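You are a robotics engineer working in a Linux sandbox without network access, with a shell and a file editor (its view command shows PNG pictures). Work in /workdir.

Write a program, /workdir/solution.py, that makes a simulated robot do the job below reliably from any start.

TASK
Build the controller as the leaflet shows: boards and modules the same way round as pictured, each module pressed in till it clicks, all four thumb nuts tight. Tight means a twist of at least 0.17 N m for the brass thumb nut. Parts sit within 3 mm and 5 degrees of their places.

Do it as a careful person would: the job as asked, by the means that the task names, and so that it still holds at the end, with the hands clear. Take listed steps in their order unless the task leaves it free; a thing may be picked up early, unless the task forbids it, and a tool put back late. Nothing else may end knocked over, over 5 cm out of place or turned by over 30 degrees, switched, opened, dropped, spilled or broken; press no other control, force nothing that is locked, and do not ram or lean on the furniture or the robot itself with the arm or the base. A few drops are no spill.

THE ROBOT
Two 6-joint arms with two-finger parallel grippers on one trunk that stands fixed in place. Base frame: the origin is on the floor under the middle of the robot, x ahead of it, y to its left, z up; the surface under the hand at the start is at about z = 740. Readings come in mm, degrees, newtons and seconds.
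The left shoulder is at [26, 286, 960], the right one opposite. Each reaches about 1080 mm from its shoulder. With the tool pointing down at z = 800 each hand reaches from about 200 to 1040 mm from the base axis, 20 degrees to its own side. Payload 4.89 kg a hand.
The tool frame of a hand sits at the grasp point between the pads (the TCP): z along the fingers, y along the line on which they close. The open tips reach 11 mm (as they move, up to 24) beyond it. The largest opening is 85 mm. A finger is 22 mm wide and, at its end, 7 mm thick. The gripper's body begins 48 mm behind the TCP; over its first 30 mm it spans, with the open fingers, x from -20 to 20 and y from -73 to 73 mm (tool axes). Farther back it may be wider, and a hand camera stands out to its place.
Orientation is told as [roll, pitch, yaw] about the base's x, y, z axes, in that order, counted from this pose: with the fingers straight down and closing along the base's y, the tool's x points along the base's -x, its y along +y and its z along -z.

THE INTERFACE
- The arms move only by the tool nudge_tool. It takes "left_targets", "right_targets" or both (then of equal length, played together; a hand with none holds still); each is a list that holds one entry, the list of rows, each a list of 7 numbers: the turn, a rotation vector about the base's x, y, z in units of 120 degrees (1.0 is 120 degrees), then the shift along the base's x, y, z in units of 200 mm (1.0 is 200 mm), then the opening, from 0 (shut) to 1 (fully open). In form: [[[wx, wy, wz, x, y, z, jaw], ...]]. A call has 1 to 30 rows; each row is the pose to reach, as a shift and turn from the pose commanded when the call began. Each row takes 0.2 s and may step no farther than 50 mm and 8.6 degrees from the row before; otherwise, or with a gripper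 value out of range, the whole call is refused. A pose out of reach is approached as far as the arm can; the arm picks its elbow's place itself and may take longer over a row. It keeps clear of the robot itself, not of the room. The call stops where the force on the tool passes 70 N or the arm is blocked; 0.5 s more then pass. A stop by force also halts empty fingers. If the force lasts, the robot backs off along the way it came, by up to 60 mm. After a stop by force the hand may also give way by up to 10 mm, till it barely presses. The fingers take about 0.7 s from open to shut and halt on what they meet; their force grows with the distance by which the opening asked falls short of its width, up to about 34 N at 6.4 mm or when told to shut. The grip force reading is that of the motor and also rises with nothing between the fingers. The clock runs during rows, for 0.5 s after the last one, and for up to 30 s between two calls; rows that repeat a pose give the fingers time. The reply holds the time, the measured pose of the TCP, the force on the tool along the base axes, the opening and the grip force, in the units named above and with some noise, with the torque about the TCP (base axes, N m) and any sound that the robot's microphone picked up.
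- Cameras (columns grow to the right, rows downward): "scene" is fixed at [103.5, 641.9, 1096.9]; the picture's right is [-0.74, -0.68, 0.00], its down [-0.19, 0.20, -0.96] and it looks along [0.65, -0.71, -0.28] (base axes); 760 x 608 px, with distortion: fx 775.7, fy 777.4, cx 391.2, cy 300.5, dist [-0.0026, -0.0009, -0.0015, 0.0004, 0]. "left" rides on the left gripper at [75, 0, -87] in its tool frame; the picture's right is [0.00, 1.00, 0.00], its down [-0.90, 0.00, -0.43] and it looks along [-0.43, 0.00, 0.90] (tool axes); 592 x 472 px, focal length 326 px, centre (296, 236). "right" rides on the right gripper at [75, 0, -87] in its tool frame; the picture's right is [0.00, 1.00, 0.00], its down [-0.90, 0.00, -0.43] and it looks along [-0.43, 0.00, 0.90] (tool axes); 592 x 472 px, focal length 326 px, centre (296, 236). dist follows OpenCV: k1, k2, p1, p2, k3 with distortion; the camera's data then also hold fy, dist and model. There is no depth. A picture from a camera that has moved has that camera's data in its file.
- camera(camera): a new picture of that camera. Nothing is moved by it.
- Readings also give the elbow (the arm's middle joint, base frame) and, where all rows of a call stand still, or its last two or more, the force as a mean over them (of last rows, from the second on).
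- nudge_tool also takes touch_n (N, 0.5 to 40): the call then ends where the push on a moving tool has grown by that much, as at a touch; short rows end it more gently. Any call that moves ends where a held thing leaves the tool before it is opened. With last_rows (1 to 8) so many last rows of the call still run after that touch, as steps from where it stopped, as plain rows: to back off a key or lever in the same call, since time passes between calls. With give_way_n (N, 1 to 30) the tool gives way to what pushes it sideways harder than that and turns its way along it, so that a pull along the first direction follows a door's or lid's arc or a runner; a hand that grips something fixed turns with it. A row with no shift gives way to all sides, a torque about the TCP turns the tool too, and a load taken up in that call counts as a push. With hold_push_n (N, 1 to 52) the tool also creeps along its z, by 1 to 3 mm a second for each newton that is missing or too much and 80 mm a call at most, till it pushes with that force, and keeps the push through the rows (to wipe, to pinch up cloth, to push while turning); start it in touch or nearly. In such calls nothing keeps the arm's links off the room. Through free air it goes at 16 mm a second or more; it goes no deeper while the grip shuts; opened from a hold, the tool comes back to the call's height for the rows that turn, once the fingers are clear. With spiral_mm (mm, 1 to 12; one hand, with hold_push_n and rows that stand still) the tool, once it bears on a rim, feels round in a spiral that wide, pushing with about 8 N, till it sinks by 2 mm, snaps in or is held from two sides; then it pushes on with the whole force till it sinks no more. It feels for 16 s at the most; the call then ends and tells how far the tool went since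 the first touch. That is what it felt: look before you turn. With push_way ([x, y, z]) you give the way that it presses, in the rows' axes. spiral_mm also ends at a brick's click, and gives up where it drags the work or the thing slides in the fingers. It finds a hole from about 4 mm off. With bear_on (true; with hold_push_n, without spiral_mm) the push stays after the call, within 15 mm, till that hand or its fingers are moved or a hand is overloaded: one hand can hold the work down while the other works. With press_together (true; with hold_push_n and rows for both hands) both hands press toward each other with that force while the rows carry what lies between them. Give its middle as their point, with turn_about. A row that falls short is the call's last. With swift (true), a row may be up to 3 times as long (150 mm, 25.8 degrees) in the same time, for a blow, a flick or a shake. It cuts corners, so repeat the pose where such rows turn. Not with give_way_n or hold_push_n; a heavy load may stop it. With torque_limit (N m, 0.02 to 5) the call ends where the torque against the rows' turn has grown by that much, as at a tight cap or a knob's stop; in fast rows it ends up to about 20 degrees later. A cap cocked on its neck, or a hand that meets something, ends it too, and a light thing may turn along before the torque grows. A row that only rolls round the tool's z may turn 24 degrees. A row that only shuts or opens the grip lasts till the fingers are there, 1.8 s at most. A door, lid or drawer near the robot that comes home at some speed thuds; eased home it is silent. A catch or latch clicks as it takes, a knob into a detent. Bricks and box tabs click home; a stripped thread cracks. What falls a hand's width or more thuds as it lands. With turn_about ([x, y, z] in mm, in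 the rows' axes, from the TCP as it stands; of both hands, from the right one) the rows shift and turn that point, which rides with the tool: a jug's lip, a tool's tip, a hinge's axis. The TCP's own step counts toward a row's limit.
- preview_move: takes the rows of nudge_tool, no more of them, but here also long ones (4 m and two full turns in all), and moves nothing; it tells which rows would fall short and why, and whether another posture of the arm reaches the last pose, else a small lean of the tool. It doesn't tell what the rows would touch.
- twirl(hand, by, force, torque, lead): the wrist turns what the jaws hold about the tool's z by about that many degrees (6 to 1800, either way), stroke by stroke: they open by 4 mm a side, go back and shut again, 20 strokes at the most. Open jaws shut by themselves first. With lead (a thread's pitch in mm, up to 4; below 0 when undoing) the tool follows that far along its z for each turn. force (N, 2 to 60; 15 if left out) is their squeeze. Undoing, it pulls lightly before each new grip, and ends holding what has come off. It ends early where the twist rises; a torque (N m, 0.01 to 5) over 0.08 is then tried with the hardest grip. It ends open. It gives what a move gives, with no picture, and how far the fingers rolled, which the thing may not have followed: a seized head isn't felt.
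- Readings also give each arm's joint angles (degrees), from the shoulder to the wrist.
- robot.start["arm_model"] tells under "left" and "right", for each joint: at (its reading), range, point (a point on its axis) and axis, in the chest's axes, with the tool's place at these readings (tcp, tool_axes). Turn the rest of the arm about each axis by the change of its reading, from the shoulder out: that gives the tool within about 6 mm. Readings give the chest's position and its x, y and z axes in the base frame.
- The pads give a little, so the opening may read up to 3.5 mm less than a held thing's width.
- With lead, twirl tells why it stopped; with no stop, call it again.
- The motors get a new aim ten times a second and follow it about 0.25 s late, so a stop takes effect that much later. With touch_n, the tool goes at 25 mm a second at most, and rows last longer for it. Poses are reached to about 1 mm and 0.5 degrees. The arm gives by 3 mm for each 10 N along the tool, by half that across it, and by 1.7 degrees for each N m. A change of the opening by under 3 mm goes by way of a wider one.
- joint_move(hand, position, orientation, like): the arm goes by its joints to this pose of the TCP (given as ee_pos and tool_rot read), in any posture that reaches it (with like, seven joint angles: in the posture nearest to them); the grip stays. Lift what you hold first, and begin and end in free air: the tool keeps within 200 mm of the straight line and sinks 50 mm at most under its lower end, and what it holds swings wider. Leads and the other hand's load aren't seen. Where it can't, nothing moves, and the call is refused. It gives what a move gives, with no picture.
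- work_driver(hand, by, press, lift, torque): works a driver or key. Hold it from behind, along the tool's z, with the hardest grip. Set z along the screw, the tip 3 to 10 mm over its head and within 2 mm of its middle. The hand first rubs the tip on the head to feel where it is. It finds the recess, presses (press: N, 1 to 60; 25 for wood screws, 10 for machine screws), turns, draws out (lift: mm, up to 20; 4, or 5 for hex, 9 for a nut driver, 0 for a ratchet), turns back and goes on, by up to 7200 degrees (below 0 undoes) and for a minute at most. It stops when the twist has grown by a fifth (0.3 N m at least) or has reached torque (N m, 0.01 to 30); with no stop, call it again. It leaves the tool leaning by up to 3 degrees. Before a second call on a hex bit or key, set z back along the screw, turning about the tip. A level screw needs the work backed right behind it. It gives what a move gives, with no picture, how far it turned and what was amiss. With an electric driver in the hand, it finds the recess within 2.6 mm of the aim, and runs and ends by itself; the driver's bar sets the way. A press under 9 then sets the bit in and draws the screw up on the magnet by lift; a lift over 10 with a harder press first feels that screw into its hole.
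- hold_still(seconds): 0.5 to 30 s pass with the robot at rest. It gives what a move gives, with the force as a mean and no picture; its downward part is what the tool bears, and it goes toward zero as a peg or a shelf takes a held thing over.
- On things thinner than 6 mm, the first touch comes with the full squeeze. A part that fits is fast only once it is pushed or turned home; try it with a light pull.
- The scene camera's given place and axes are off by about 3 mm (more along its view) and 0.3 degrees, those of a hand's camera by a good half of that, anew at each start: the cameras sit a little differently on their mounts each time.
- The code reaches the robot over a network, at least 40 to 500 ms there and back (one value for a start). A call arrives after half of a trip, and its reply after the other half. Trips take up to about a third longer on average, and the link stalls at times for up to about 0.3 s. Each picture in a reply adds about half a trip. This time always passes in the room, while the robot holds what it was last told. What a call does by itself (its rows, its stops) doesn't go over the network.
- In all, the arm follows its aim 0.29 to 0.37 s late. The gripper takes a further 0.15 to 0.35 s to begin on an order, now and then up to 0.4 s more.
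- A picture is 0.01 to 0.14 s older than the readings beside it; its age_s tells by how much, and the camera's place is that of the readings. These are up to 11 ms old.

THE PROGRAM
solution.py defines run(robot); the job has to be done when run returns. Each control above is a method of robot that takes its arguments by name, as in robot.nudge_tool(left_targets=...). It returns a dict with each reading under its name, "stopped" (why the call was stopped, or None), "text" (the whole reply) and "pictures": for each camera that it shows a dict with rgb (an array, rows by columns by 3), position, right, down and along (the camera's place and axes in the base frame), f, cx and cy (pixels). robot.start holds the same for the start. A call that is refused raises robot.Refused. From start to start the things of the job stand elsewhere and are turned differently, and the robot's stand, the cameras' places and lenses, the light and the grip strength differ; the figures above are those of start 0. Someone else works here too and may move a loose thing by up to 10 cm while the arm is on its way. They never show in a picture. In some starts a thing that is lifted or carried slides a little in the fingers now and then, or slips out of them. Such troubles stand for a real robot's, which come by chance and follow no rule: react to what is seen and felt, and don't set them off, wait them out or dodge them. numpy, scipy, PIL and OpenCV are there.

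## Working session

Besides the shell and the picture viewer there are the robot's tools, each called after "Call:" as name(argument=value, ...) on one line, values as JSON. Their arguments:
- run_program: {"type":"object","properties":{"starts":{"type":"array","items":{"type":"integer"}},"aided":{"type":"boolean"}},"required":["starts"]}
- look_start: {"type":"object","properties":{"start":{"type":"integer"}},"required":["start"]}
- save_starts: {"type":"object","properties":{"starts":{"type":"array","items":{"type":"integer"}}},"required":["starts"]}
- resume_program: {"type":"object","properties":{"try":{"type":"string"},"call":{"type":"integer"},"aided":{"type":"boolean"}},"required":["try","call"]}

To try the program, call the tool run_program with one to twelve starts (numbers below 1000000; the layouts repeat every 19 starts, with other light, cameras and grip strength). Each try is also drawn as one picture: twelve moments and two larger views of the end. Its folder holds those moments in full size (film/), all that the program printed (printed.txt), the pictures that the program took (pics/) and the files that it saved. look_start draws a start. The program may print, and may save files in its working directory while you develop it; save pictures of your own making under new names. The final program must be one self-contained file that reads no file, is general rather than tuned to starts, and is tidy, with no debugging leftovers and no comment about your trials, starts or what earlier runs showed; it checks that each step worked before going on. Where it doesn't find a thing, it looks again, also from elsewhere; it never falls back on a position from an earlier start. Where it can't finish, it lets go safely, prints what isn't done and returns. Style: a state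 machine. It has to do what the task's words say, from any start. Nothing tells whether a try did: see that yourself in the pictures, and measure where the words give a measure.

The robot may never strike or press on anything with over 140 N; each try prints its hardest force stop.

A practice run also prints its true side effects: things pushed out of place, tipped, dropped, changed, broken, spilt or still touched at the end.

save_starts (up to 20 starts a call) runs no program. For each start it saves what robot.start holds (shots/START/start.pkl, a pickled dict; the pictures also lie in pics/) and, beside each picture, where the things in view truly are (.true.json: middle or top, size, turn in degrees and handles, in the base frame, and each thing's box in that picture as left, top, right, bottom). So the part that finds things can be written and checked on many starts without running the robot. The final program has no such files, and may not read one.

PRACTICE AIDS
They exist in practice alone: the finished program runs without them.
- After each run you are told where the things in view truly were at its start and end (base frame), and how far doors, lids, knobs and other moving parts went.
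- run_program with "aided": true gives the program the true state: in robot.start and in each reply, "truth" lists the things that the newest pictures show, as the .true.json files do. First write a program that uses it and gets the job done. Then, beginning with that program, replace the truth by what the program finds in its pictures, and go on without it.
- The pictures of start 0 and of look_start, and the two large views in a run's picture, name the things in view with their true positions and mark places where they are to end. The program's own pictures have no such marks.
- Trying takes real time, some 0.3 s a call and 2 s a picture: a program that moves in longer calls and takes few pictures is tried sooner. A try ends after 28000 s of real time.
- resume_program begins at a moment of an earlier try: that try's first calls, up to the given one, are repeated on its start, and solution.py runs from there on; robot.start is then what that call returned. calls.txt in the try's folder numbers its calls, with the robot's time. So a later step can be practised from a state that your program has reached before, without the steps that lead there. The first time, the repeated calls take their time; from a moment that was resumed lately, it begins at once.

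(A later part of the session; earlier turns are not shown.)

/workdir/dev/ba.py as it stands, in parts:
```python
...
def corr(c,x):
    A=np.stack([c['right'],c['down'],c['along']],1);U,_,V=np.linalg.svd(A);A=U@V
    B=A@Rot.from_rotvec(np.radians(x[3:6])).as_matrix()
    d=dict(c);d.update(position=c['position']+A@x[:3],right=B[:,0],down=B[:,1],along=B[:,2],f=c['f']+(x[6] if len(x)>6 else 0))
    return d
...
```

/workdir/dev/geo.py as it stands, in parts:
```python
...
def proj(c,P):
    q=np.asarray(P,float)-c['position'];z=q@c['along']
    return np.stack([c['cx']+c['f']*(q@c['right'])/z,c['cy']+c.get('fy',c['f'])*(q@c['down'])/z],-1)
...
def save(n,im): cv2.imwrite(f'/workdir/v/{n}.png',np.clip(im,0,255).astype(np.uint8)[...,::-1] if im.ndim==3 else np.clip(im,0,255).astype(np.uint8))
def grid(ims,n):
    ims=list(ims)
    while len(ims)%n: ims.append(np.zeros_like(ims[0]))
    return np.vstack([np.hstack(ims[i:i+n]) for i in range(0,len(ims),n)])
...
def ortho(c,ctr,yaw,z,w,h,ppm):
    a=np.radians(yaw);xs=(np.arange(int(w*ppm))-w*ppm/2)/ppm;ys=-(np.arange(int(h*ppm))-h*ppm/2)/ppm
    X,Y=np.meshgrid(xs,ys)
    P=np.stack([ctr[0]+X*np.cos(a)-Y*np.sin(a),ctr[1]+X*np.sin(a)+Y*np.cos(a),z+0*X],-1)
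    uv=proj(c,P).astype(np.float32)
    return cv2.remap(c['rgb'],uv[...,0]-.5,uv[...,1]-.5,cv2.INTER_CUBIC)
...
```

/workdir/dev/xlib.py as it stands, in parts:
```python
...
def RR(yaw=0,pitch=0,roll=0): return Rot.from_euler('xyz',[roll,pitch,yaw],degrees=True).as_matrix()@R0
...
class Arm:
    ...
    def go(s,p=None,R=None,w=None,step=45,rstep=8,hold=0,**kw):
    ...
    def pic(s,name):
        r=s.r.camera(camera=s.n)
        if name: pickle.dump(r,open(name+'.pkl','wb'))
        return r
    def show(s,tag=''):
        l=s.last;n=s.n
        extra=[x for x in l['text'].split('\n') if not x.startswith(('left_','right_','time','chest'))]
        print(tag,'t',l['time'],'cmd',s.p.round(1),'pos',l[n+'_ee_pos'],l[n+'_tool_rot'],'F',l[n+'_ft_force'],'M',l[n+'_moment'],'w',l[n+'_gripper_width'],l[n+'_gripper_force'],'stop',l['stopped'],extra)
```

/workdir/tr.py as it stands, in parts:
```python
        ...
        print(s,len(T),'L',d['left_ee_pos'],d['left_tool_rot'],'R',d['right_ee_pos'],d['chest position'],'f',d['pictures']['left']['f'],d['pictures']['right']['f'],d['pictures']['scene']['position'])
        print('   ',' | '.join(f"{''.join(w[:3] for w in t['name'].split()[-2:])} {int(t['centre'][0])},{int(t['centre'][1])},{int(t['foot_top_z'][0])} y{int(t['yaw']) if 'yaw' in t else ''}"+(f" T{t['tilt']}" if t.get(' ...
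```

View /workdir/v/a.png

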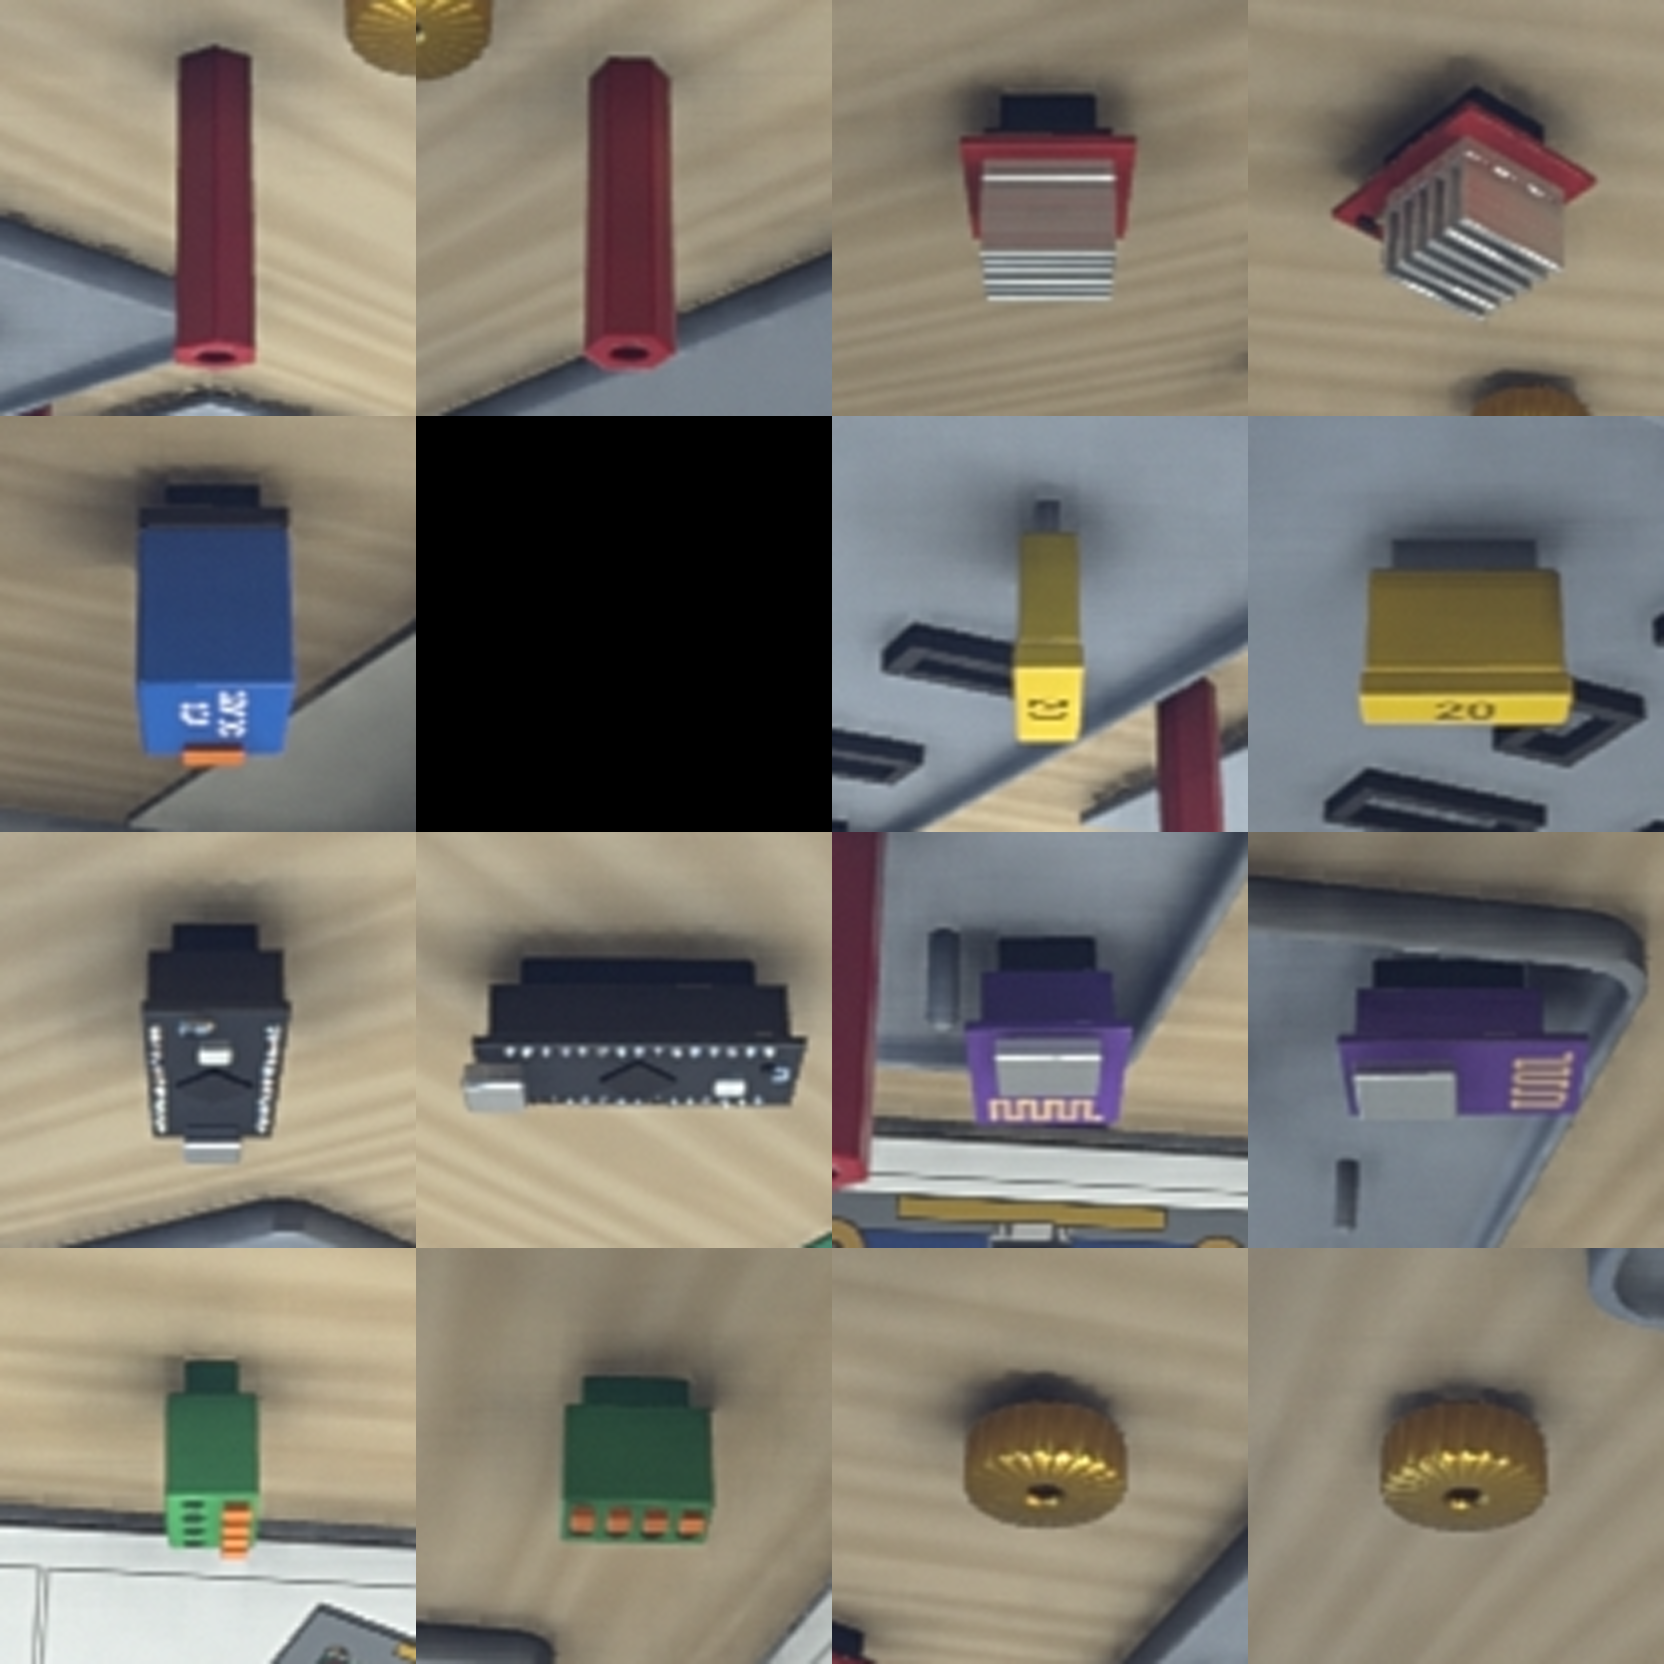

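View /workdir/v/c.png

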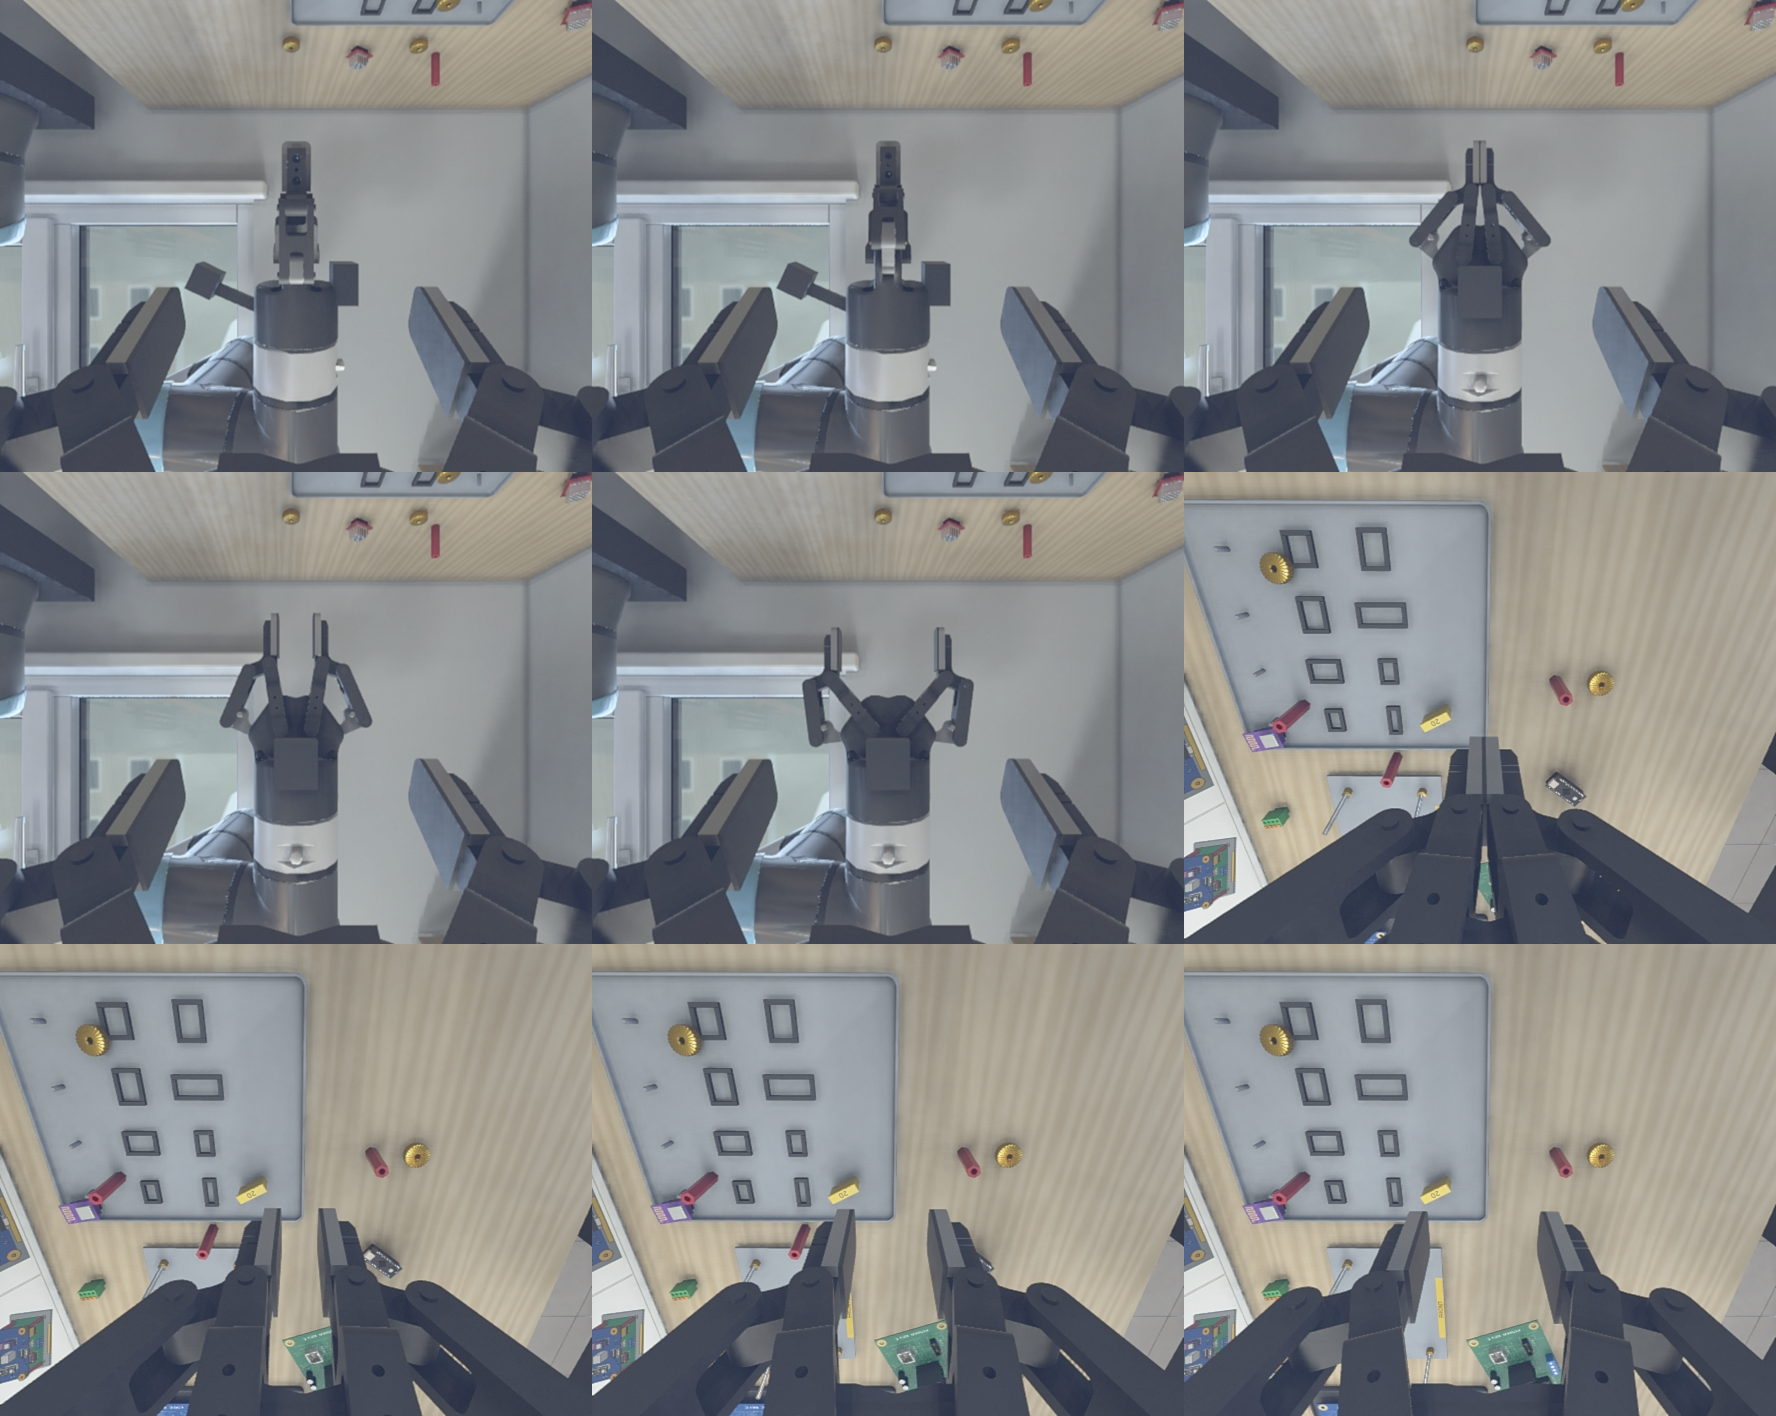

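```bash
cd /workdir; python -c "
from dev.ba import *
x=np.array([-0.289,-0.531,-0.853,0.083,-0.018,0.113])
D='runs/004_start0/'
def g(im,w,h,ppm):
    im=((im/255)**.8*255).astype(np.uint8)
    for v in range(-100,101,10):
        u=int((v+w/2)*ppm);cv2.line(im,(u,0),(u,8),(255,0,0));cv2.putText(im,str(v),(u-10,20),0,.4,(255,0,0))
        u=int((h/2-v)*ppm);cv2.line(im,(0,u),(8,u),(255,0,0));cv2.putText(im,str(v),(10,u+4),0,.4,(255,0,0))
    return im
ims=[g(ortho(corr(ld(D+f+'.pkl'),x),c,y,z,200,140,5),200,140,5) for f,c,y,z in (('p0_4',(668,40),-90,743),('p1_4',(502,157),-67,741.6),('p2_4',(745,298),-90,755.6),('p1_5',(502,157),-67,741.6))]
save('a',grid(ims,2))
"
```

```text
(no output)
```

View /workdir/v/a.png

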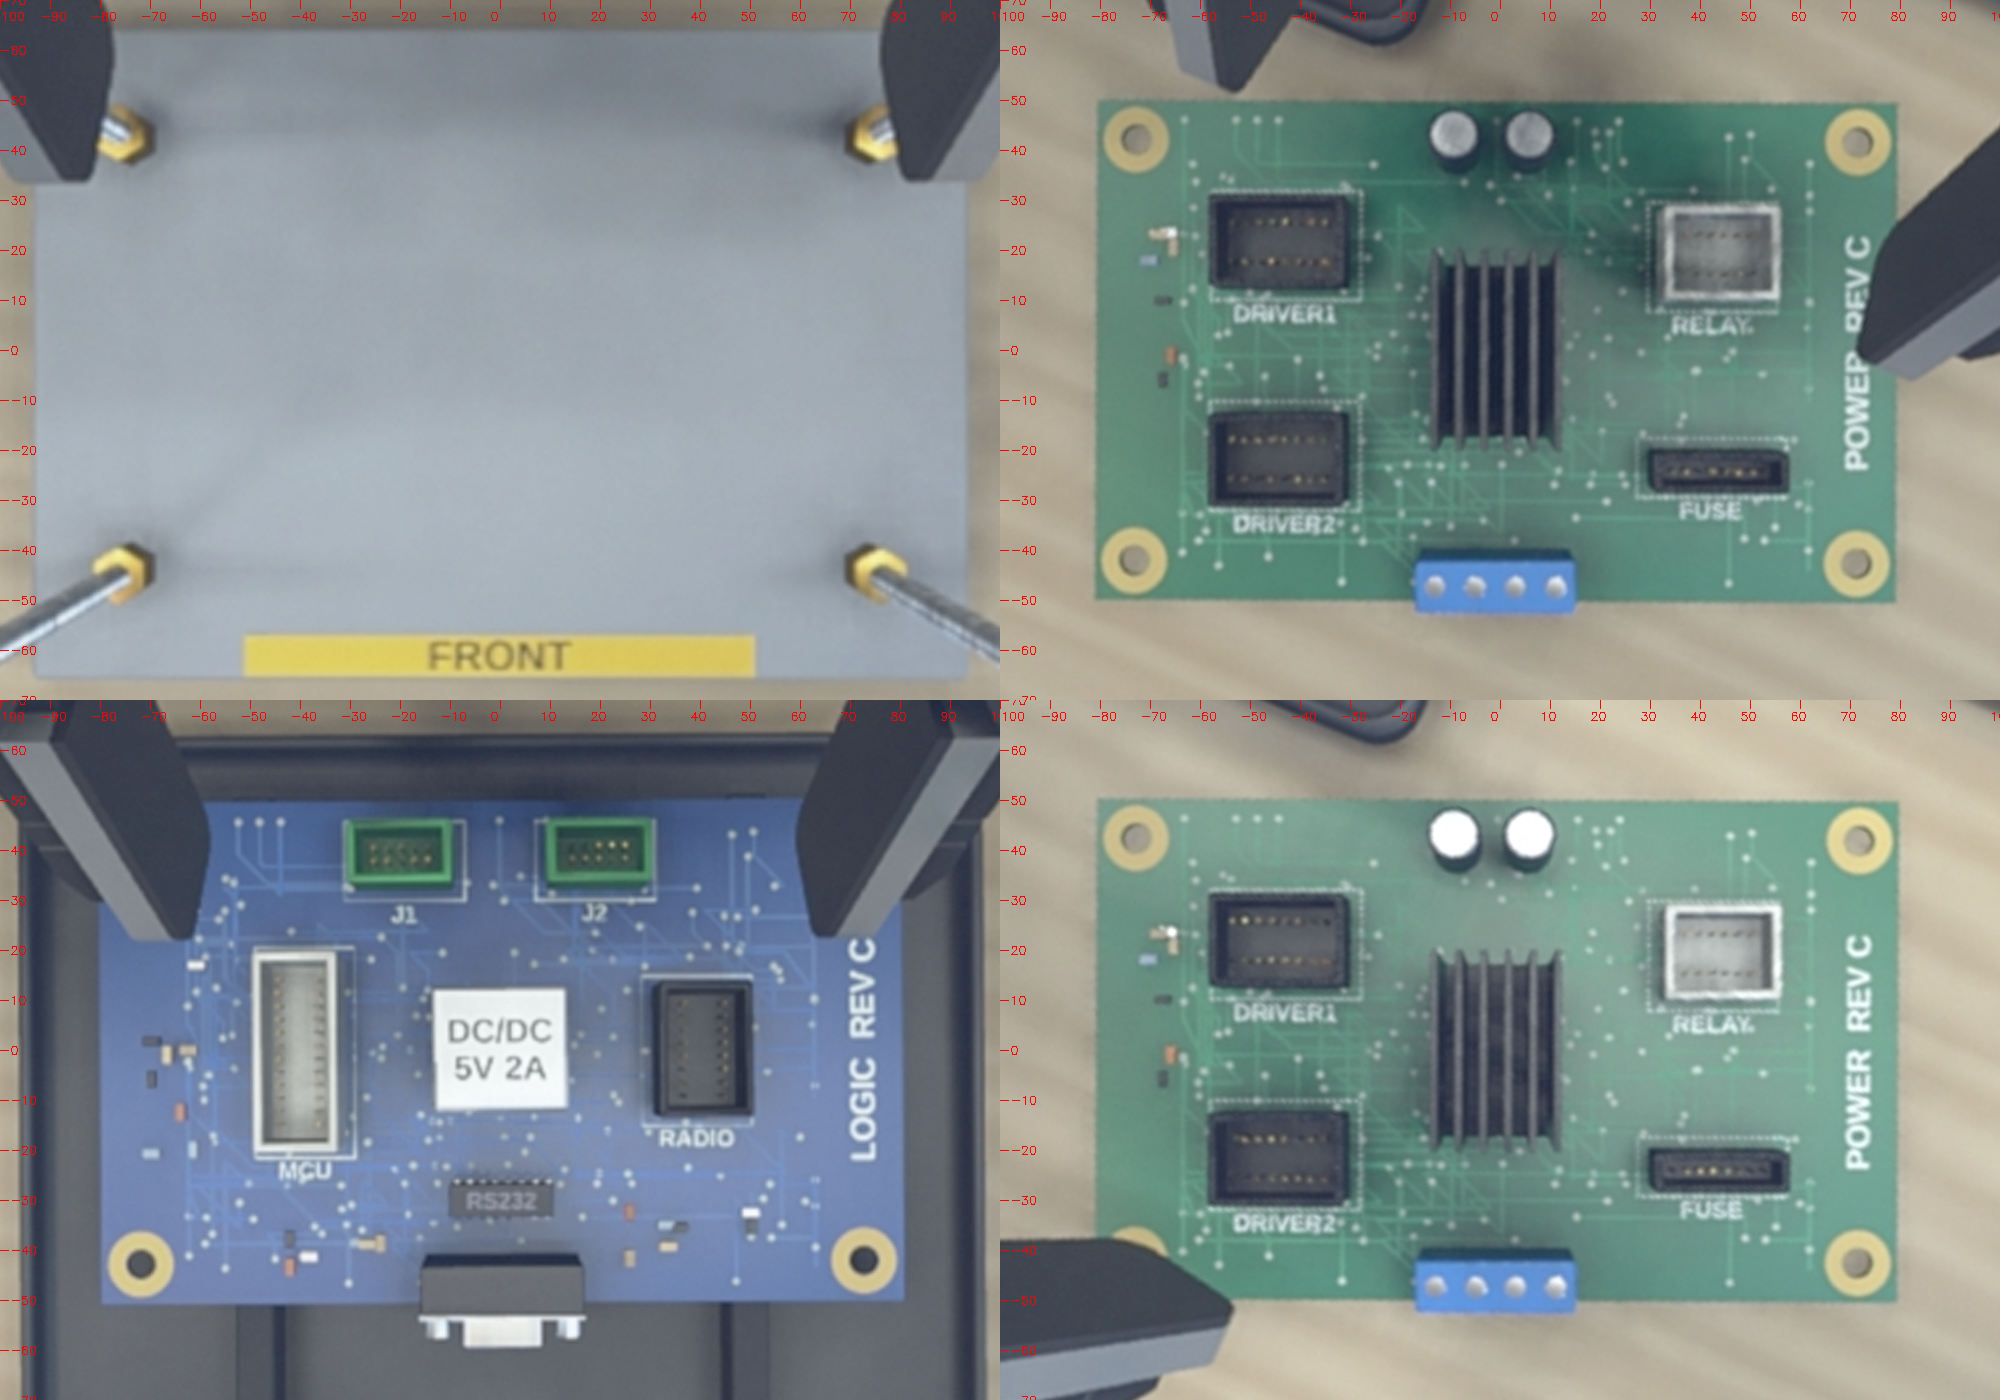

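```bash
cd /workdir; mkdir -p src; cat > src/10_geometry.py <<'E'
import itertools

import cv2
import numpy as np
from scipy.spatial.transform import Rotation

# ---------------------------------------------------------------------------
# Geometry. Lengths are in mm, angles in degrees, poses are 4 x 4 matrices.
# ---------------------------------------------------------------------------

X, Y, Z = np.eye(3)


def unit(v):
    return v / np.maximum(np.linalg.norm(v, axis=-1, keepdims=True), 1e-9)


def wrap(angle, period=360.0):
    return (angle + period / 2) % period - period / 2


def turn(axis, degrees):
    return Rotation.from_rotvec(np.radians(degrees) * np.asarray(axis, float)).as_matrix()


def turn_vector(matrix):
    return np.degrees(Rotation.from_matrix(matrix).as_rotvec())


def turn_onto(a, b):
    """The shortest turn that takes direction a to direction b."""
    axis = np.cross(a, b)
    angle = np.degrees(np.arctan2(np.linalg.norm(axis), a @ b))
    return turn(unit(axis) if np.linalg.norm(axis) > 1e-9 else X, angle)


def pose(position=(0, 0, 0), axes=np.eye(3)):
    result = np.eye(4)
    result[:3, :3], result[:3, 3] = axes, position
    return result


def inverse(frame):
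    return pose(-frame[:3, :3].T @ frame[:3, 3], frame[:3, :3].T)


def apply(frame, points):
    return np.asarray(points, float) @ frame[:3, :3].T + frame[:3, 3]


def shifted(frame, shift):
    return pose(frame[:3, 3] + shift, frame[:3, :3])


def at_height(frame, z):
    return shifted(frame, Z * (z - frame[2, 3]))


def turned_about(frame, point, rotation):
    return pose(point + rotation @ (frame[:3, 3] - point), rotation @ frame[:3, :3])


def heading(frame):
    return np.degrees(np.arctan2(frame[1, 0], frame[0, 0]))


def tilt(frame):
    return np.degrees(np.arccos(np.clip(frame[2, 2], -1, 1)))


def gap(a, b):
    """The distance and the angle between two poses."""
    return (np.linalg.norm(a[:3, 3] - b[:3, 3]),
            np.linalg.norm(turn_vector(a[:3, :3] @ b[:3, :3].T)))


class Prism:
    """A convex outline drawn up along z, of one paint."""

    def __init__(self, paint, outline, low, high):
        self.paint, self.outline, self.low, self.high = paint, np.array(outline, float), low, high
        self.corners = np.array([[*xy, z] for z in (low, high) for xy in self.outline])


def box(paint, width, depth, low, high, x=0.0, y=0.0):
    corners = np.array([[-1, -1], [1, -1], [1, 1], [-1, 1]]) * [width / 2, depth / 2]
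    return Prism(paint, corners + [x, y], low, high)


def rod(paint, diameter, low, high, x=0.0, y=0.0, sides=16):
    angles = np.arange(sides) * 2 * np.pi / sides
    return Prism(paint, np.c_[np.cos(angles), np.sin(angles)] * diameter / 2 + [x, y], low, high)


class Shape:
    """A rigid body made of prisms. It can be hit by rays and tells which edges an eye sees."""

    def __init__(self, *prisms, spacing=1.5):
        self.prisms = prisms
        self.corners = np.vstack([prism.corners for prism in prisms])
        self.middle = (self.corners.min(0) + self.corners.max(0)) / 2
        self.size = np.ptp(self.corners, axis=0)
        normals, offsets, paints, samples, self.first = [], [], [], [], []
        for prism in prisms:
            sides, face = len(prism.outline), len(normals)
            foot, top = prism.corners[:sides], prism.corners[sides:]
            walls = unit(np.cross(np.roll(foot, -1, 0) - foot, Z))
            self.first.append(face)
            normals += [*walls, -Z, Z]
            offsets += [*(walls * foot).sum(1), -prism.low, prism.high]
            paints += [PAINTS.index(prism.paint)] * (sides + 2)
            for i in range(sides):
                j = (i + 1) % sides
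                edges = [(top[i], top[j], sides + 1, False)]
                if prism.high - prism.low > 0.5:
                    edges += [(foot[i], foot[j], sides, False), (foot[j], top[j], j, sides > 6)]
                for a, b, other, smooth in edges:
                    count = max(1, int(np.linalg.norm(b - a) / spacing))
                    samples += [(a + (b - a) * (k + 0.5) / count, unit(b - a),
                                 (face + i, face + other), smooth) for k in range(count)]
        self.normals, self.offsets = np.array(normals), np.array(offsets)
        self.paints = np.array(paints + [-1])
        self.points, self.ways, self.faces, self.smooth = map(np.array, zip(*samples))

    def cast(self, eye, rays):
        """For each ray, the multiple of it at which the body is met, and the face (-1: none)."""
        depth, face = np.full(len(rays), np.inf), np.full(len(rays), -1)
        lengths = (rays * rays).sum(1)
        for prism, a, b in zip(self.prisms, self.first, self.first[1:] + [None]):
            middle = prism.corners.mean(0) - eye
            radius = np.linalg.norm(prism.corners - eye - middle, axis=1).max()
            near = np.flatnonzero(middle @ middle - (rays @ middle) ** 2 / lengths < radius ** 2)
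            slope = rays[near] @ self.normals[a:b].T + 1e-12
            crossing = (self.offsets[a:b] - self.normals[a:b] @ eye) / slope
            entries = np.where(slope < 0, crossing, -np.inf)
            entry = entries.max(1)
            met = (entry < np.where(slope > 0, crossing, np.inf).min(1)) & (entry > 0) & (entry < depth[near])
            depth[near[met]], face[near[met]] = entry[met], a + entries[met].argmax(1)
        return depth, face

    def edges(self, eye):
        """Indices of the edge points seen from the eye, and the paints on their two sides."""
        facing = (self.normals @ eye > self.offsets)[self.faces]
        index = np.flatnonzero(np.where(self.smooth, facing[:, 0] != facing[:, 1], facing.any(1)))
        rays = self.points[index] - eye
        length = np.linalg.norm(rays, axis=1, keepdims=True)
        aside = unit(np.cross(rays, self.ways[index])) * length * 0.004
        depth, face = (v.reshape(3, -1) for v in self.cast(eye, np.vstack([rays, rays - aside, rays + aside])))
        paints = self.paints[face[1:]].T
        flat = (self.normals[face[1]] * self.normals[face[2]]).sum(1) > 0.9
        seen = ((1 - depth[0]) * length[:, 0] < 0.3) & ~(flat & (paints[:, 0] == paints[:, 1]))
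        return index[seen], paints[seen]


E
cat > dev/shapefit.py <<'E'
PAINTS=['red','blue','green','purple','yellow','orange','black','metal','grey','gold']
exec(open('src/10_geometry.py').read())
from dev.ba import *
import dev.geo as G
H=[(x,y) for x in(-72,72) for y in (-42,42)]
def sock(p,w,d,x,y): return box(p,w+4,d+4,1.6,10,x,y)
M={
0:[box('grey',184,128,0,4),box('yellow',100,8,4,4.1,0,-59.8)]+[rod('metal',5,12,70,x,y,8) for x,y in H]+[rod('yellow',10,4,12,x,y) for x,y in H],
1:[box('green',160,100,0,1.6)]+[rod('gold',13,1.6,1.7,x,y) for x,y in H]+[rod('black',6.4,1.7,1.75,x,y) for x,y in H]+[box('black',22,33,1.6,31.6),box('blue',29,9.5,1.6,14,0,-44),sock('black',22,14,-42,21),sock('black',22,14,-42,-21),sock('metal',18,14,43,19),sock('black',22,4,43,-23),rod('black',9,1.6,14,-8,40),rod('black',9,1.6,14,6,40)],
2:[box('blue',160,100,0,1.6)]+[rod('gold',13,1.6,1.7,x,y) for x,y in H]+[box('metal',23,21,1.6,23),box('black',30,9,1.6,14,0,-45),sock('metal',12,34,-39.5,0),sock('black',14,22,39.5,0),sock('green',16,8,-19,38),sock('green',16,8,19,38)],
3:[Prism('red',rod('red',12.7,0,46,sides=6).outline[::-1,::-1],0,46),rod('black',6,46,46.05)],
7:[box('black',22,14,0,7),box('black',26,18,7,10),box('red',32,24,10,11.6),box('metal',18,18,11.6,25,3.5),box('blue',6,6,11.6,16.5,-11)],
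9:[box('black',18,14,0,7),box('black',28,21,7,10),box('blue',28,21,10,35),box('orange',5,8,35,36,10)],
10:[box('metal',22,4,0,7),box('yellow',28,8.2,7,24),box('yellow',29,9,24,28)],
11:[box('black',12,34,0,7),box('black',18,42,7,15),box('black',19,46,15,16.6),box('metal',8,8,16.6,20.6,0,-21),box('metal',4,4,16.6,18.5,0,13)],
12:[box('black',14,22,0,7),box('purple',18,26,7,15),box('purple',22,34,15,16.6,0,2),box('metal',14,14,16.6,20,0,-6)],
14:[box('green',16,8,0,7),box('green',21,13,7,23)]+[box('orange',3,4,23,25,x,-3.3) for x in (-7.6,-2.5,2.5,7.6)]+[rod('black',3.2,23,23.1,x,3,8) for x in (-7.6,-2.5,2.5,7.6)],
15:[rod('yellow',12,0,3),rod('yellow',24,3,13,sides=24),rod('black',6,13,13.05)]}
T=json.load(open('shots/0/pics/000_scene.true.json'))['things']
def mask(uv): return (uv[:,0]>8)&(uv[:,0]<584)&(uv[:,1]>8)&((uv[:,1]<278)|((uv[:,0]>197)&(uv[:,0]<400)&(uv[:,1]<440)))
def meas(c,P,W,r):
    uv=G.proj(c,P);t=unit(G.proj(c,P+W*.1)-uv);n=np.c_[-t[:,1],t[:,0]]
    s=np.arange(-r-1,r+1.01,.25)
    q=(uv[:,None]+s[None,:,None]*n[:,None]-.5).astype(np.float32)
    pr=cv2.remap(c['sm'],q[...,0],q[...,1],cv2.INTER_CUBIC)
    g=np.linalg.norm(pr[:,4:]-pr[:,:-4],axis=2);s=s[2:-2]
    pk=(g[:,1:-1]>=g[:,:-2])&(g[:,1:-1]>g[:,2:])
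    sc=pk*g[:,1:-1]*np.exp(-.5*(s[1:-1]/(.6*r))**2);k=sc.argmax(1)+1;i=np.arange(len(k))
    a,b,d=g[i,k-1],g[i,k],g[i,k+1]
    off=s[k]+.25*np.clip(.5*(a-d)/(a-2*b+d-1e-6),-.5,.5)
    w=np.clip((sc.max(1)-3)/12,0,1)*mask(uv)
    return uv+n*off[:,None],n,w
def run(keys,x):
    C={k:[ld(f) for f in sorted(glob.glob(f'runs/00[34]_start0/p{k}_*.pkl'))] for k in keys}
    for k in keys:
        for c in C[k]: c['sm']=cv2.GaussianBlur(c['rgb'].astype(np.float32),(0,0),.6)
    P={};S={k:Shape(*M[k]) for k in keys};D={k:np.zeros((len(M[k]),6)) for k in keys}
    for k in keys:
        R=turn(Z,T[k]['yaw']);p=np.array(T[k]['centre'])-R@S[k].middle;p[2]=T[k]['foot_top_z'][0]
        if k==2:p[0]+=3
        P[k]=pose(p,R)
    for it,r in enumerate((5,4,3,3,3,2.5,2,2,1.5,1.5)):
        N=6+sum(6+6*len(M[k]) for k in keys);A=np.zeros((N,N));b=np.zeros(N);o=6;tot=[]
        for k in keys:
            s=S[k];n_=6+6*len(M[k]);sol=np.searchsorted(s.first,s.faces[:,0],'right')-1
            lo=np.array([p.corners.min(0) for p in M[k]]);hi=np.array([p.corners.max(0) for p in M[k]])
            for c0 in C[k]:
                c=corr(c0,x);idx,_=s.edges(apply(inverse(P[k]),c['position']))
                Pw=apply(P[k],s.points[idx]);tg,n,w=meas(c,Pw,s.ways[idx]@P[k][:3,:3].T,r)
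                f=lambda c,Q:((G.proj(c,Q)-tg)*n).sum(1)
                e=f(c,Pw);w=w/(1+(e/(.3*r))**2);tot+=list(e[w>.2])
                gw=np.stack([(f(c,Pw+a*.01)-e)/.01 for a in np.eye(3)],1);gl=gw@P[k][:3,:3]
                J=np.zeros((len(e),6+n_))
                for j in range(6): J[:,j]=(f(corr(c0,x+np.eye(6)[j]*.01),Pw)-e)/.01
                J[:,6:9]=gw;J[:,11]=np.cross(Pw-P[k][:3,3],gw)[:,2]*np.pi/180
                so=sol[idx];u=(s.points[idx]-lo[so])/(hi-lo)[so]
                for a in range(3):
                    J[np.arange(len(e)),12+6*so+a]=gl[:,a]*(1-u[:,a]);J[np.arange(len(e)),15+6*so+a]=gl[:,a]*u[:,a]
                ii=np.r_[0:6,o:o+n_];A[np.ix_(ii,ii)]+=J.T@(J*w[:,None]);b[ii]-=J.T@(w*e)
            pr=np.r_[1e-3,1e-3,1e6,1,1,1e-3,np.full(n_-6,1e6 if it<2 else 1.)]
            A[range(o,o+n_),range(o,o+n_)]+=pr;b[o+6:o+n_]-=D[k].ravel()*1.;o+=n_
        d=np.linalg.solve(A,b);x=x+d[:6];o=6
        for k in keys:
            P[k]=pose(P[k][:3,3]+d[o:o+3],turn(Z,d[o+5])@P[k][:3,:3]);o+=6
            for i,p in enumerate(M[k]):
                lo,hi=p.corners.min(0),p.corners.max(0);l2,h2=lo+d[o:o+3],hi+d[o+3:o+6];D[k][i]+=d[o:o+6];o+=6
                if hi[2]-lo[2]<.5:l2[2]=h2[2]-.1
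                if hi[2]-lo[2]<.5:
                    under=max(q.high for q in M[k][:i] if cv2.pointPolygonTest(q.outline.astype(np.float32),tuple(p.outline.mean(0)),False)>0);h2[2]=max(h2[2],under+.03);l2[2]=h2[2]-.1
                M[k][i]=Prism(p.paint,(p.outline-lo[:2])/(hi-lo)[:2]*(h2-l2)[:2]+l2[:2],l2[2],h2[2])
            S[k]=Shape(*M[k])
    print(x.round(3),np.median(np.abs(tot)))
    for k in keys:
        print(T[k]['name'],P[k][:3,3].round(2),round(heading(P[k]),2))
        for p in M[k]:
            lo,hi=p.corners.min(0),p.corners.max(0);print('   %-7s %.2f x %.2f  z %.2f %.2f at %.2f %.2f'%(p.paint,*(hi-lo)[:2],lo[2],hi[2],*(hi+lo)[:2]/2))
run([0,1,2],np.array([-0.289,-0.531,-0.853,0.083,-0.018,0.113]))
run([3,7,9,10,11,12,14,15],np.array([-1.3,.7,-3.6,.15,-.1,-.13]))
E
time PYTHONPATH=. python dev/shapefit.py
```

```text
Traceback (most recent call last):
  File "/workdir/dev/shapefit.py", line 2, in <module>
    exec(open('src/10_geometry.py').read())
    ~~~~^^^^^^^^^^^^^^^^^^^^^^^^^^^^^^^^^^^
  File "<string>", line 3, in <module>
ModuleNotFoundError: No module named 'cv2'

real	0m0.175s
user	0m0.054s
sys	0m0.044s
```

```bash
cd /workdir; echo $PYTHONPATH; time python -m dev.shapefit
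```

```text
  File "<frozen runpy>", line 203, in _run_module_as_main
  File "<frozen runpy>", line 88, in _run_code
  File "/workdir/dev/shapefit.py", line 77, in <module>
    run([0,1,2],np.array([-0.289,-0.531,-0.853,0.083,-0.018,0.113]))
    ~~~^^^^^^^^^^^^^^^^^^^^^^^^^^^^^^^^^^^^^^^^^^^^^^^^^^^^^^^^^^^^^
  File "/workdir/dev/shapefit.py", line 69, in run
    under=max(q.high for q in M[k][:i] if cv2.pointPolygonTest(q.outline.astype(np.float32),tuple(p.outline.mean(0)),False)>0);h2[2]=max(h2[2],under+.03);l2[2]=h2[2]-.1
ValueError: max() iterable argument is empty

real	0m3.535s
user	0m4.398s
sys	0m0.227s
```

```bash
cd /workdir; sed -i 's/under=max(q.high for q in M\[k\]\[:i\] if \(.*\)>0);h2/under=max([0]+[q.high for q in M[k][:i] if \1>0]);h2/; s/np.full(n_-6,1e6 if it<2 else 1.)\]/np.full(n_-6,1e6 if it<2 else 3.)];pr[8]=1e6/' dev/shapefit.py; time python -m dev.shapefit
```

```text
[-0.34  -0.354 -0.659  0.142 -0.011  0.097] 0.20787529647350012
controller base [667.59  40.21 740.  ] -90.01
   grey    182.76 x 126.54  z 0.00 6.94 at 0.15 -0.34
   yellow  100.02 x 8.18  z 7.12 7.22 at 0.05 -59.41
   metal   4.40 x 4.63  z 12.00 70.41 at -71.93 -41.92
   metal   3.36 x 4.97  z 11.98 70.75 at -72.15 41.95
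   metal   3.74 x 4.72  z 11.99 71.01 at 71.70 -41.97
   metal   3.80 x 3.12  z 12.01 70.62 at 72.35 42.54
   yellow  9.75 x 9.75  z 4.17 14.94 at -72.00 -42.17
   yellow  9.62 x 10.00  z 7.27 14.66 at -72.01 41.86
   yellow  9.48 x 9.84  z 7.47 14.96 at 71.92 -42.21
   yellow  9.75 x 9.98  z 7.54 14.60 at 71.93 41.88
power board [501.6  157.69 740.  ] -67.27
   green   160.17 x 100.07  z 0.00 1.54 at 0.10 -0.00
   gold    13.28 x 13.29  z 2.26 2.36 at -71.89 -41.95
   gold    13.20 x 13.22  z 2.02 2.12 at -71.90 41.96
   gold    13.24 x 13.27  z 2.22 2.32 at 71.96 -41.94
   gold    13.24 x 13.29  z 1.97 2.07 at 71.94 42.02
   black   6.32 x 6.27  z 2.29 2.39 at -71.93 -41.96
   black   6.37 x 6.39  z 2.08 2.18 at -71.91 41.96
   black   6.16 x 6.23  z 2.25 2.35 at 71.96 -41.95
   black   6.42 x 6.29  z 2.08 2.18 at 71.93 41.98
   black   21.38 x 33.71  z 2.14 31.31 at -0.13 0.08
   blue    29.51 x 9.57  z 2.27 14.38 at -0.02 -43.97
   black   25.72 x 17.84  z 2.60 10.46 at -41.98 20.90
   black   25.67 x 17.73  z 2.61 10.63 at -41.96 -20.95
   metal   21.94 x 17.93  z 1.02 10.83 at 42.94 18.98
   black   25.54 x 7.82  z 2.64 10.60 at 42.95 -22.97
   black   8.33 x 8.59  z 1.34 15.78 at -8.04 39.90
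   black   8.28 x 8.75  z 1.42 15.65 at 5.99 39.91
logic board [744.77 298.15 754.  ] -89.63
   blue    160.08 x 99.96  z 0.00 2.04 at 0.03 -0.04
   gold    13.30 x 13.29  z 2.15 2.25 at -71.98 -41.99
   gold    13.38 x 13.39  z 2.10 2.20 at -71.97 41.96
   gold    13.30 x 13.30  z 2.28 2.38 at 71.96 -42.05
   gold    13.41 x 13.35  z 2.14 2.24 at 72.01 41.95
   metal   23.32 x 21.12  z 2.30 23.00 at -0.03 -0.17
   black   30.28 x 8.97  z 2.47 14.48 at -0.08 -44.66
   metal   15.92 x 37.67  z 1.58 10.93 at -39.01 -0.09
   black   17.51 x 26.01  z 1.59 10.37 at 39.06 0.03
   green   19.76 x 11.87  z 1.58 10.37 at -18.98 38.04
   green   19.52 x 11.84  z 2.10 10.41 at 18.99 38.02
[-1.077  0.538 -4.508  0.211 -0.216  0.045] 0.22107004746794395
long red spacer [ 488.03 -163.59  740.  ] 133.16
   red     10.98 x 12.71  z 0.00 46.43 at -0.03 0.01
   black   5.97 x 5.76  z 46.37 46.47 at 0.03 -0.01
motor driver module [ 652.23 -379.45  740.  ] 146.33
   black   21.56 x 13.53  z 0.00 7.00 at -0.09 -0.08
   black   25.94 x 18.00  z 7.11 10.00 at -0.03 0.00
   red     32.46 x 24.19  z 10.38 10.48 at 0.28 -0.05
   metal   18.11 x 18.09  z 11.57 25.13 at 3.35 0.03
   blue    6.38 x 6.71  z 11.51 16.26 at -11.01 0.11
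plug-in relay [ 884.16 -227.58  740.  ] 24.75
   black   17.24 x 13.70  z 0.00 7.00 at 0.38 -0.05
   black   27.93 x 21.13  z 7.05 10.09 at -0.13 0.01
   blue    27.50 x 20.51  z 9.59 33.47 at 0.00 -0.01
   orange  5.42 x 8.94  z 35.54 35.64 at 9.74 0.05
blade fuse [ 603.2  -133.44  744.  ] 28.59
   metal   21.58 x 2.74  z 0.00 7.00 at 0.13 -0.18
   yellow  27.60 x 8.18  z 7.35 24.00 at -0.01 0.07
   yellow  28.87 x 8.85  z 24.07 27.71 at -0.12 0.11
processor module [466.21 -39.84 740.  ] 50.59
   black   11.40 x 33.75  z 0.00 7.00 at 0.14 -0.19
   black   17.81 x 42.04  z 6.95 15.75 at 0.05 -0.15
   black   19.03 x 46.21  z 16.71 16.81 at 0.01 -0.15
   metal   8.43 x 7.87  z 17.77 20.55 at -0.16 -20.45
   metal   4.12 x 4.14  z 18.77 18.87 at -0.04 12.94
radio module [ 776.02 -106.2   744.  ] -79.88
   black   14.18 x 21.36  z 0.00 7.00 at 0.10 -0.03
   purple  16.55 x 26.21  z 7.05 15.55 at -0.58 -0.03
   purple  22.10 x 34.17  z 16.56 16.66 at 0.24 2.09
   metal   13.88 x 13.89  z 19.57 19.67 at 0.24 -6.03
terminal plug [797.47   2.64 740.  ] -171.02
   green   15.32 x 7.62  z 0.00 7.00 at -0.16 0.17
   green   20.83 x 12.78  z 6.66 22.44 at -0.01 0.13
   orange  3.11 x 3.81  z 24.55 24.65 at -7.49 -3.16
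   orange  3.06 x 3.64  z 23.88 24.51 at -2.56 -3.23
   orange  3.04 x 3.84  z 23.72 24.71 at 2.55 -3.24
   orange  3.00 x 3.71  z 23.30 24.58 at 7.55 -3.20
   black   3.43 x 3.58  z 22.72 22.82 at -7.47 2.86
   black   3.48 x 3.49  z 22.60 22.70 at -2.50 2.83
   black   3.46 x 3.45  z 22.59 22.69 at 2.53 2.81
   black   3.45 x 3.52  z 22.58 22.68 at 7.56 2.81
brass thumb nut [ 553.86 -353.78  740.  ] -163.4
   yellow  12.00 x 12.00  z 0.00 3.00 at 0.00 0.00
   yellow  23.46 x 23.25  z 2.74 12.70 at -0.14 0.19
   black   6.22 x 6.00  z 12.76 12.86 at 0.14 -0.19
real	0m8.872s
user	0m11.569s
sys	0m0.436s
```

```bash
cd /workdir; cat >> dev/xlib.py <<'E'
def tip(w): return 11+np.sqrt(57.15**2-(w/2-5.3)**2)-43.4
B=np.array([667.59,40.21,740.])
def onb(x,y,z): return B+[y,-x,z]
def pick(A,p,yaw,h,w,name):
    A.go([A.p[0],A.p[1],900]);A.go([p[0],p[1],900],RR(yaw),w+16)
    A.go([p[0],p[1],p[2]+h+tip(w)+40],hold=1);A.pic(name+'_pre')
    A.go([p[0],p[1],p[2]+h+tip(w)],step=10,hold=1);A.show(name+' down')
    A.go(w=0);A.show('closed');A.pic(name+'_closed')
    A.go([p[0],p[1],900],step=30);A.show('lifted')
E
sed -i "s/extra=\[x for x in l\['text'\].split('\\\\n') if not x.startswith(('left_','right_','time','chest'))\]/extra=[x for x in l['text'].split('\\\\n') if not x.startswith(('left_','right_','time','chest','stopped')) and 'allow a turn' not in x]+[l.get(n+'_mean force')]/" dev/xlib.py
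cat dev/xlib.py - > solution.py <<'E'
def run(robot):
    L=Arm(robot,'left');R=Arm(robot,'right')
    pick(L,[501.6,157.7,740],22.73,14,21.5,'power')
    z=14+tip(21.5)
    L.go(onb(0,0,160),RR(0));L.go(onb(0,0,76+z),hold=3);L.show('hover');L.pic('power_hover')
    L.go(onb(0,0,10+z),step=5,touch_n=5);L.show('down');L.pic('power_down')
    L.go(w=40);L.show('open');L.go(onb(0,0,160));L.pic('power_done');L.go([500,400,1000])
    for name,p,yaw,h,w,sx,sy,off in (('drv',[652.23,-379.45,740],146.33-90,14,18,-42,21,0),('fuse',[603.2,-133.44,744],28.59,14,9,43,-23,0.7),('relay',[884.16,-227.58,740],24.75,20,21,43,19,1.4)):
        pick(R,p,yaw,h,w,name)
        z=h+tip(w)
        ty=-180 if name=='drv' else -90
        if name=='drv':
            ty=180;R.go([600,-100,900],RR(120))
        R.go(onb(sx,sy+off,160),RR(ty));R.go(onb(sx,sy+off,25.5+4+z),step=20,hold=3);R.show('hover');R.pic(name+'_hover')
        for k in range(14):
            R.go(onb(sx,sy+off,25.5-1-k*1.2+z),hold=2);R.show('push')
            if 'click' in R.last['text'] or R.last['right_ft_force'][2]>40: break
        R.pic(name+'_in')
        R.go(R.p+[0,0,3]);R.go(w=w+10);R.show('open');R.go(onb(sx,sy,120),step=20);print(R.pic(name+'_done')['truth'])
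E
python - <<'E'
s=open('/workdir/solution.py').read()
s=s.replace("146.33-90,14,18","146.33-180,14,18").replace("ty=180;R.go([600,-100,900],RR(120))","ty=90").replace("print(R.pic(name+'_done')['truth'])","print([(t['centre'],t['yaw'],t['tilt'],t['foot_top_z']) for t in R.pic(name+'_done')['truth'] if abs(t['centre'][0]-668)<70 and abs(t['centre'][1]-40)<90])")
open('/workdir/solution.py','w').write(s)
E
```

```text
(no output)
```

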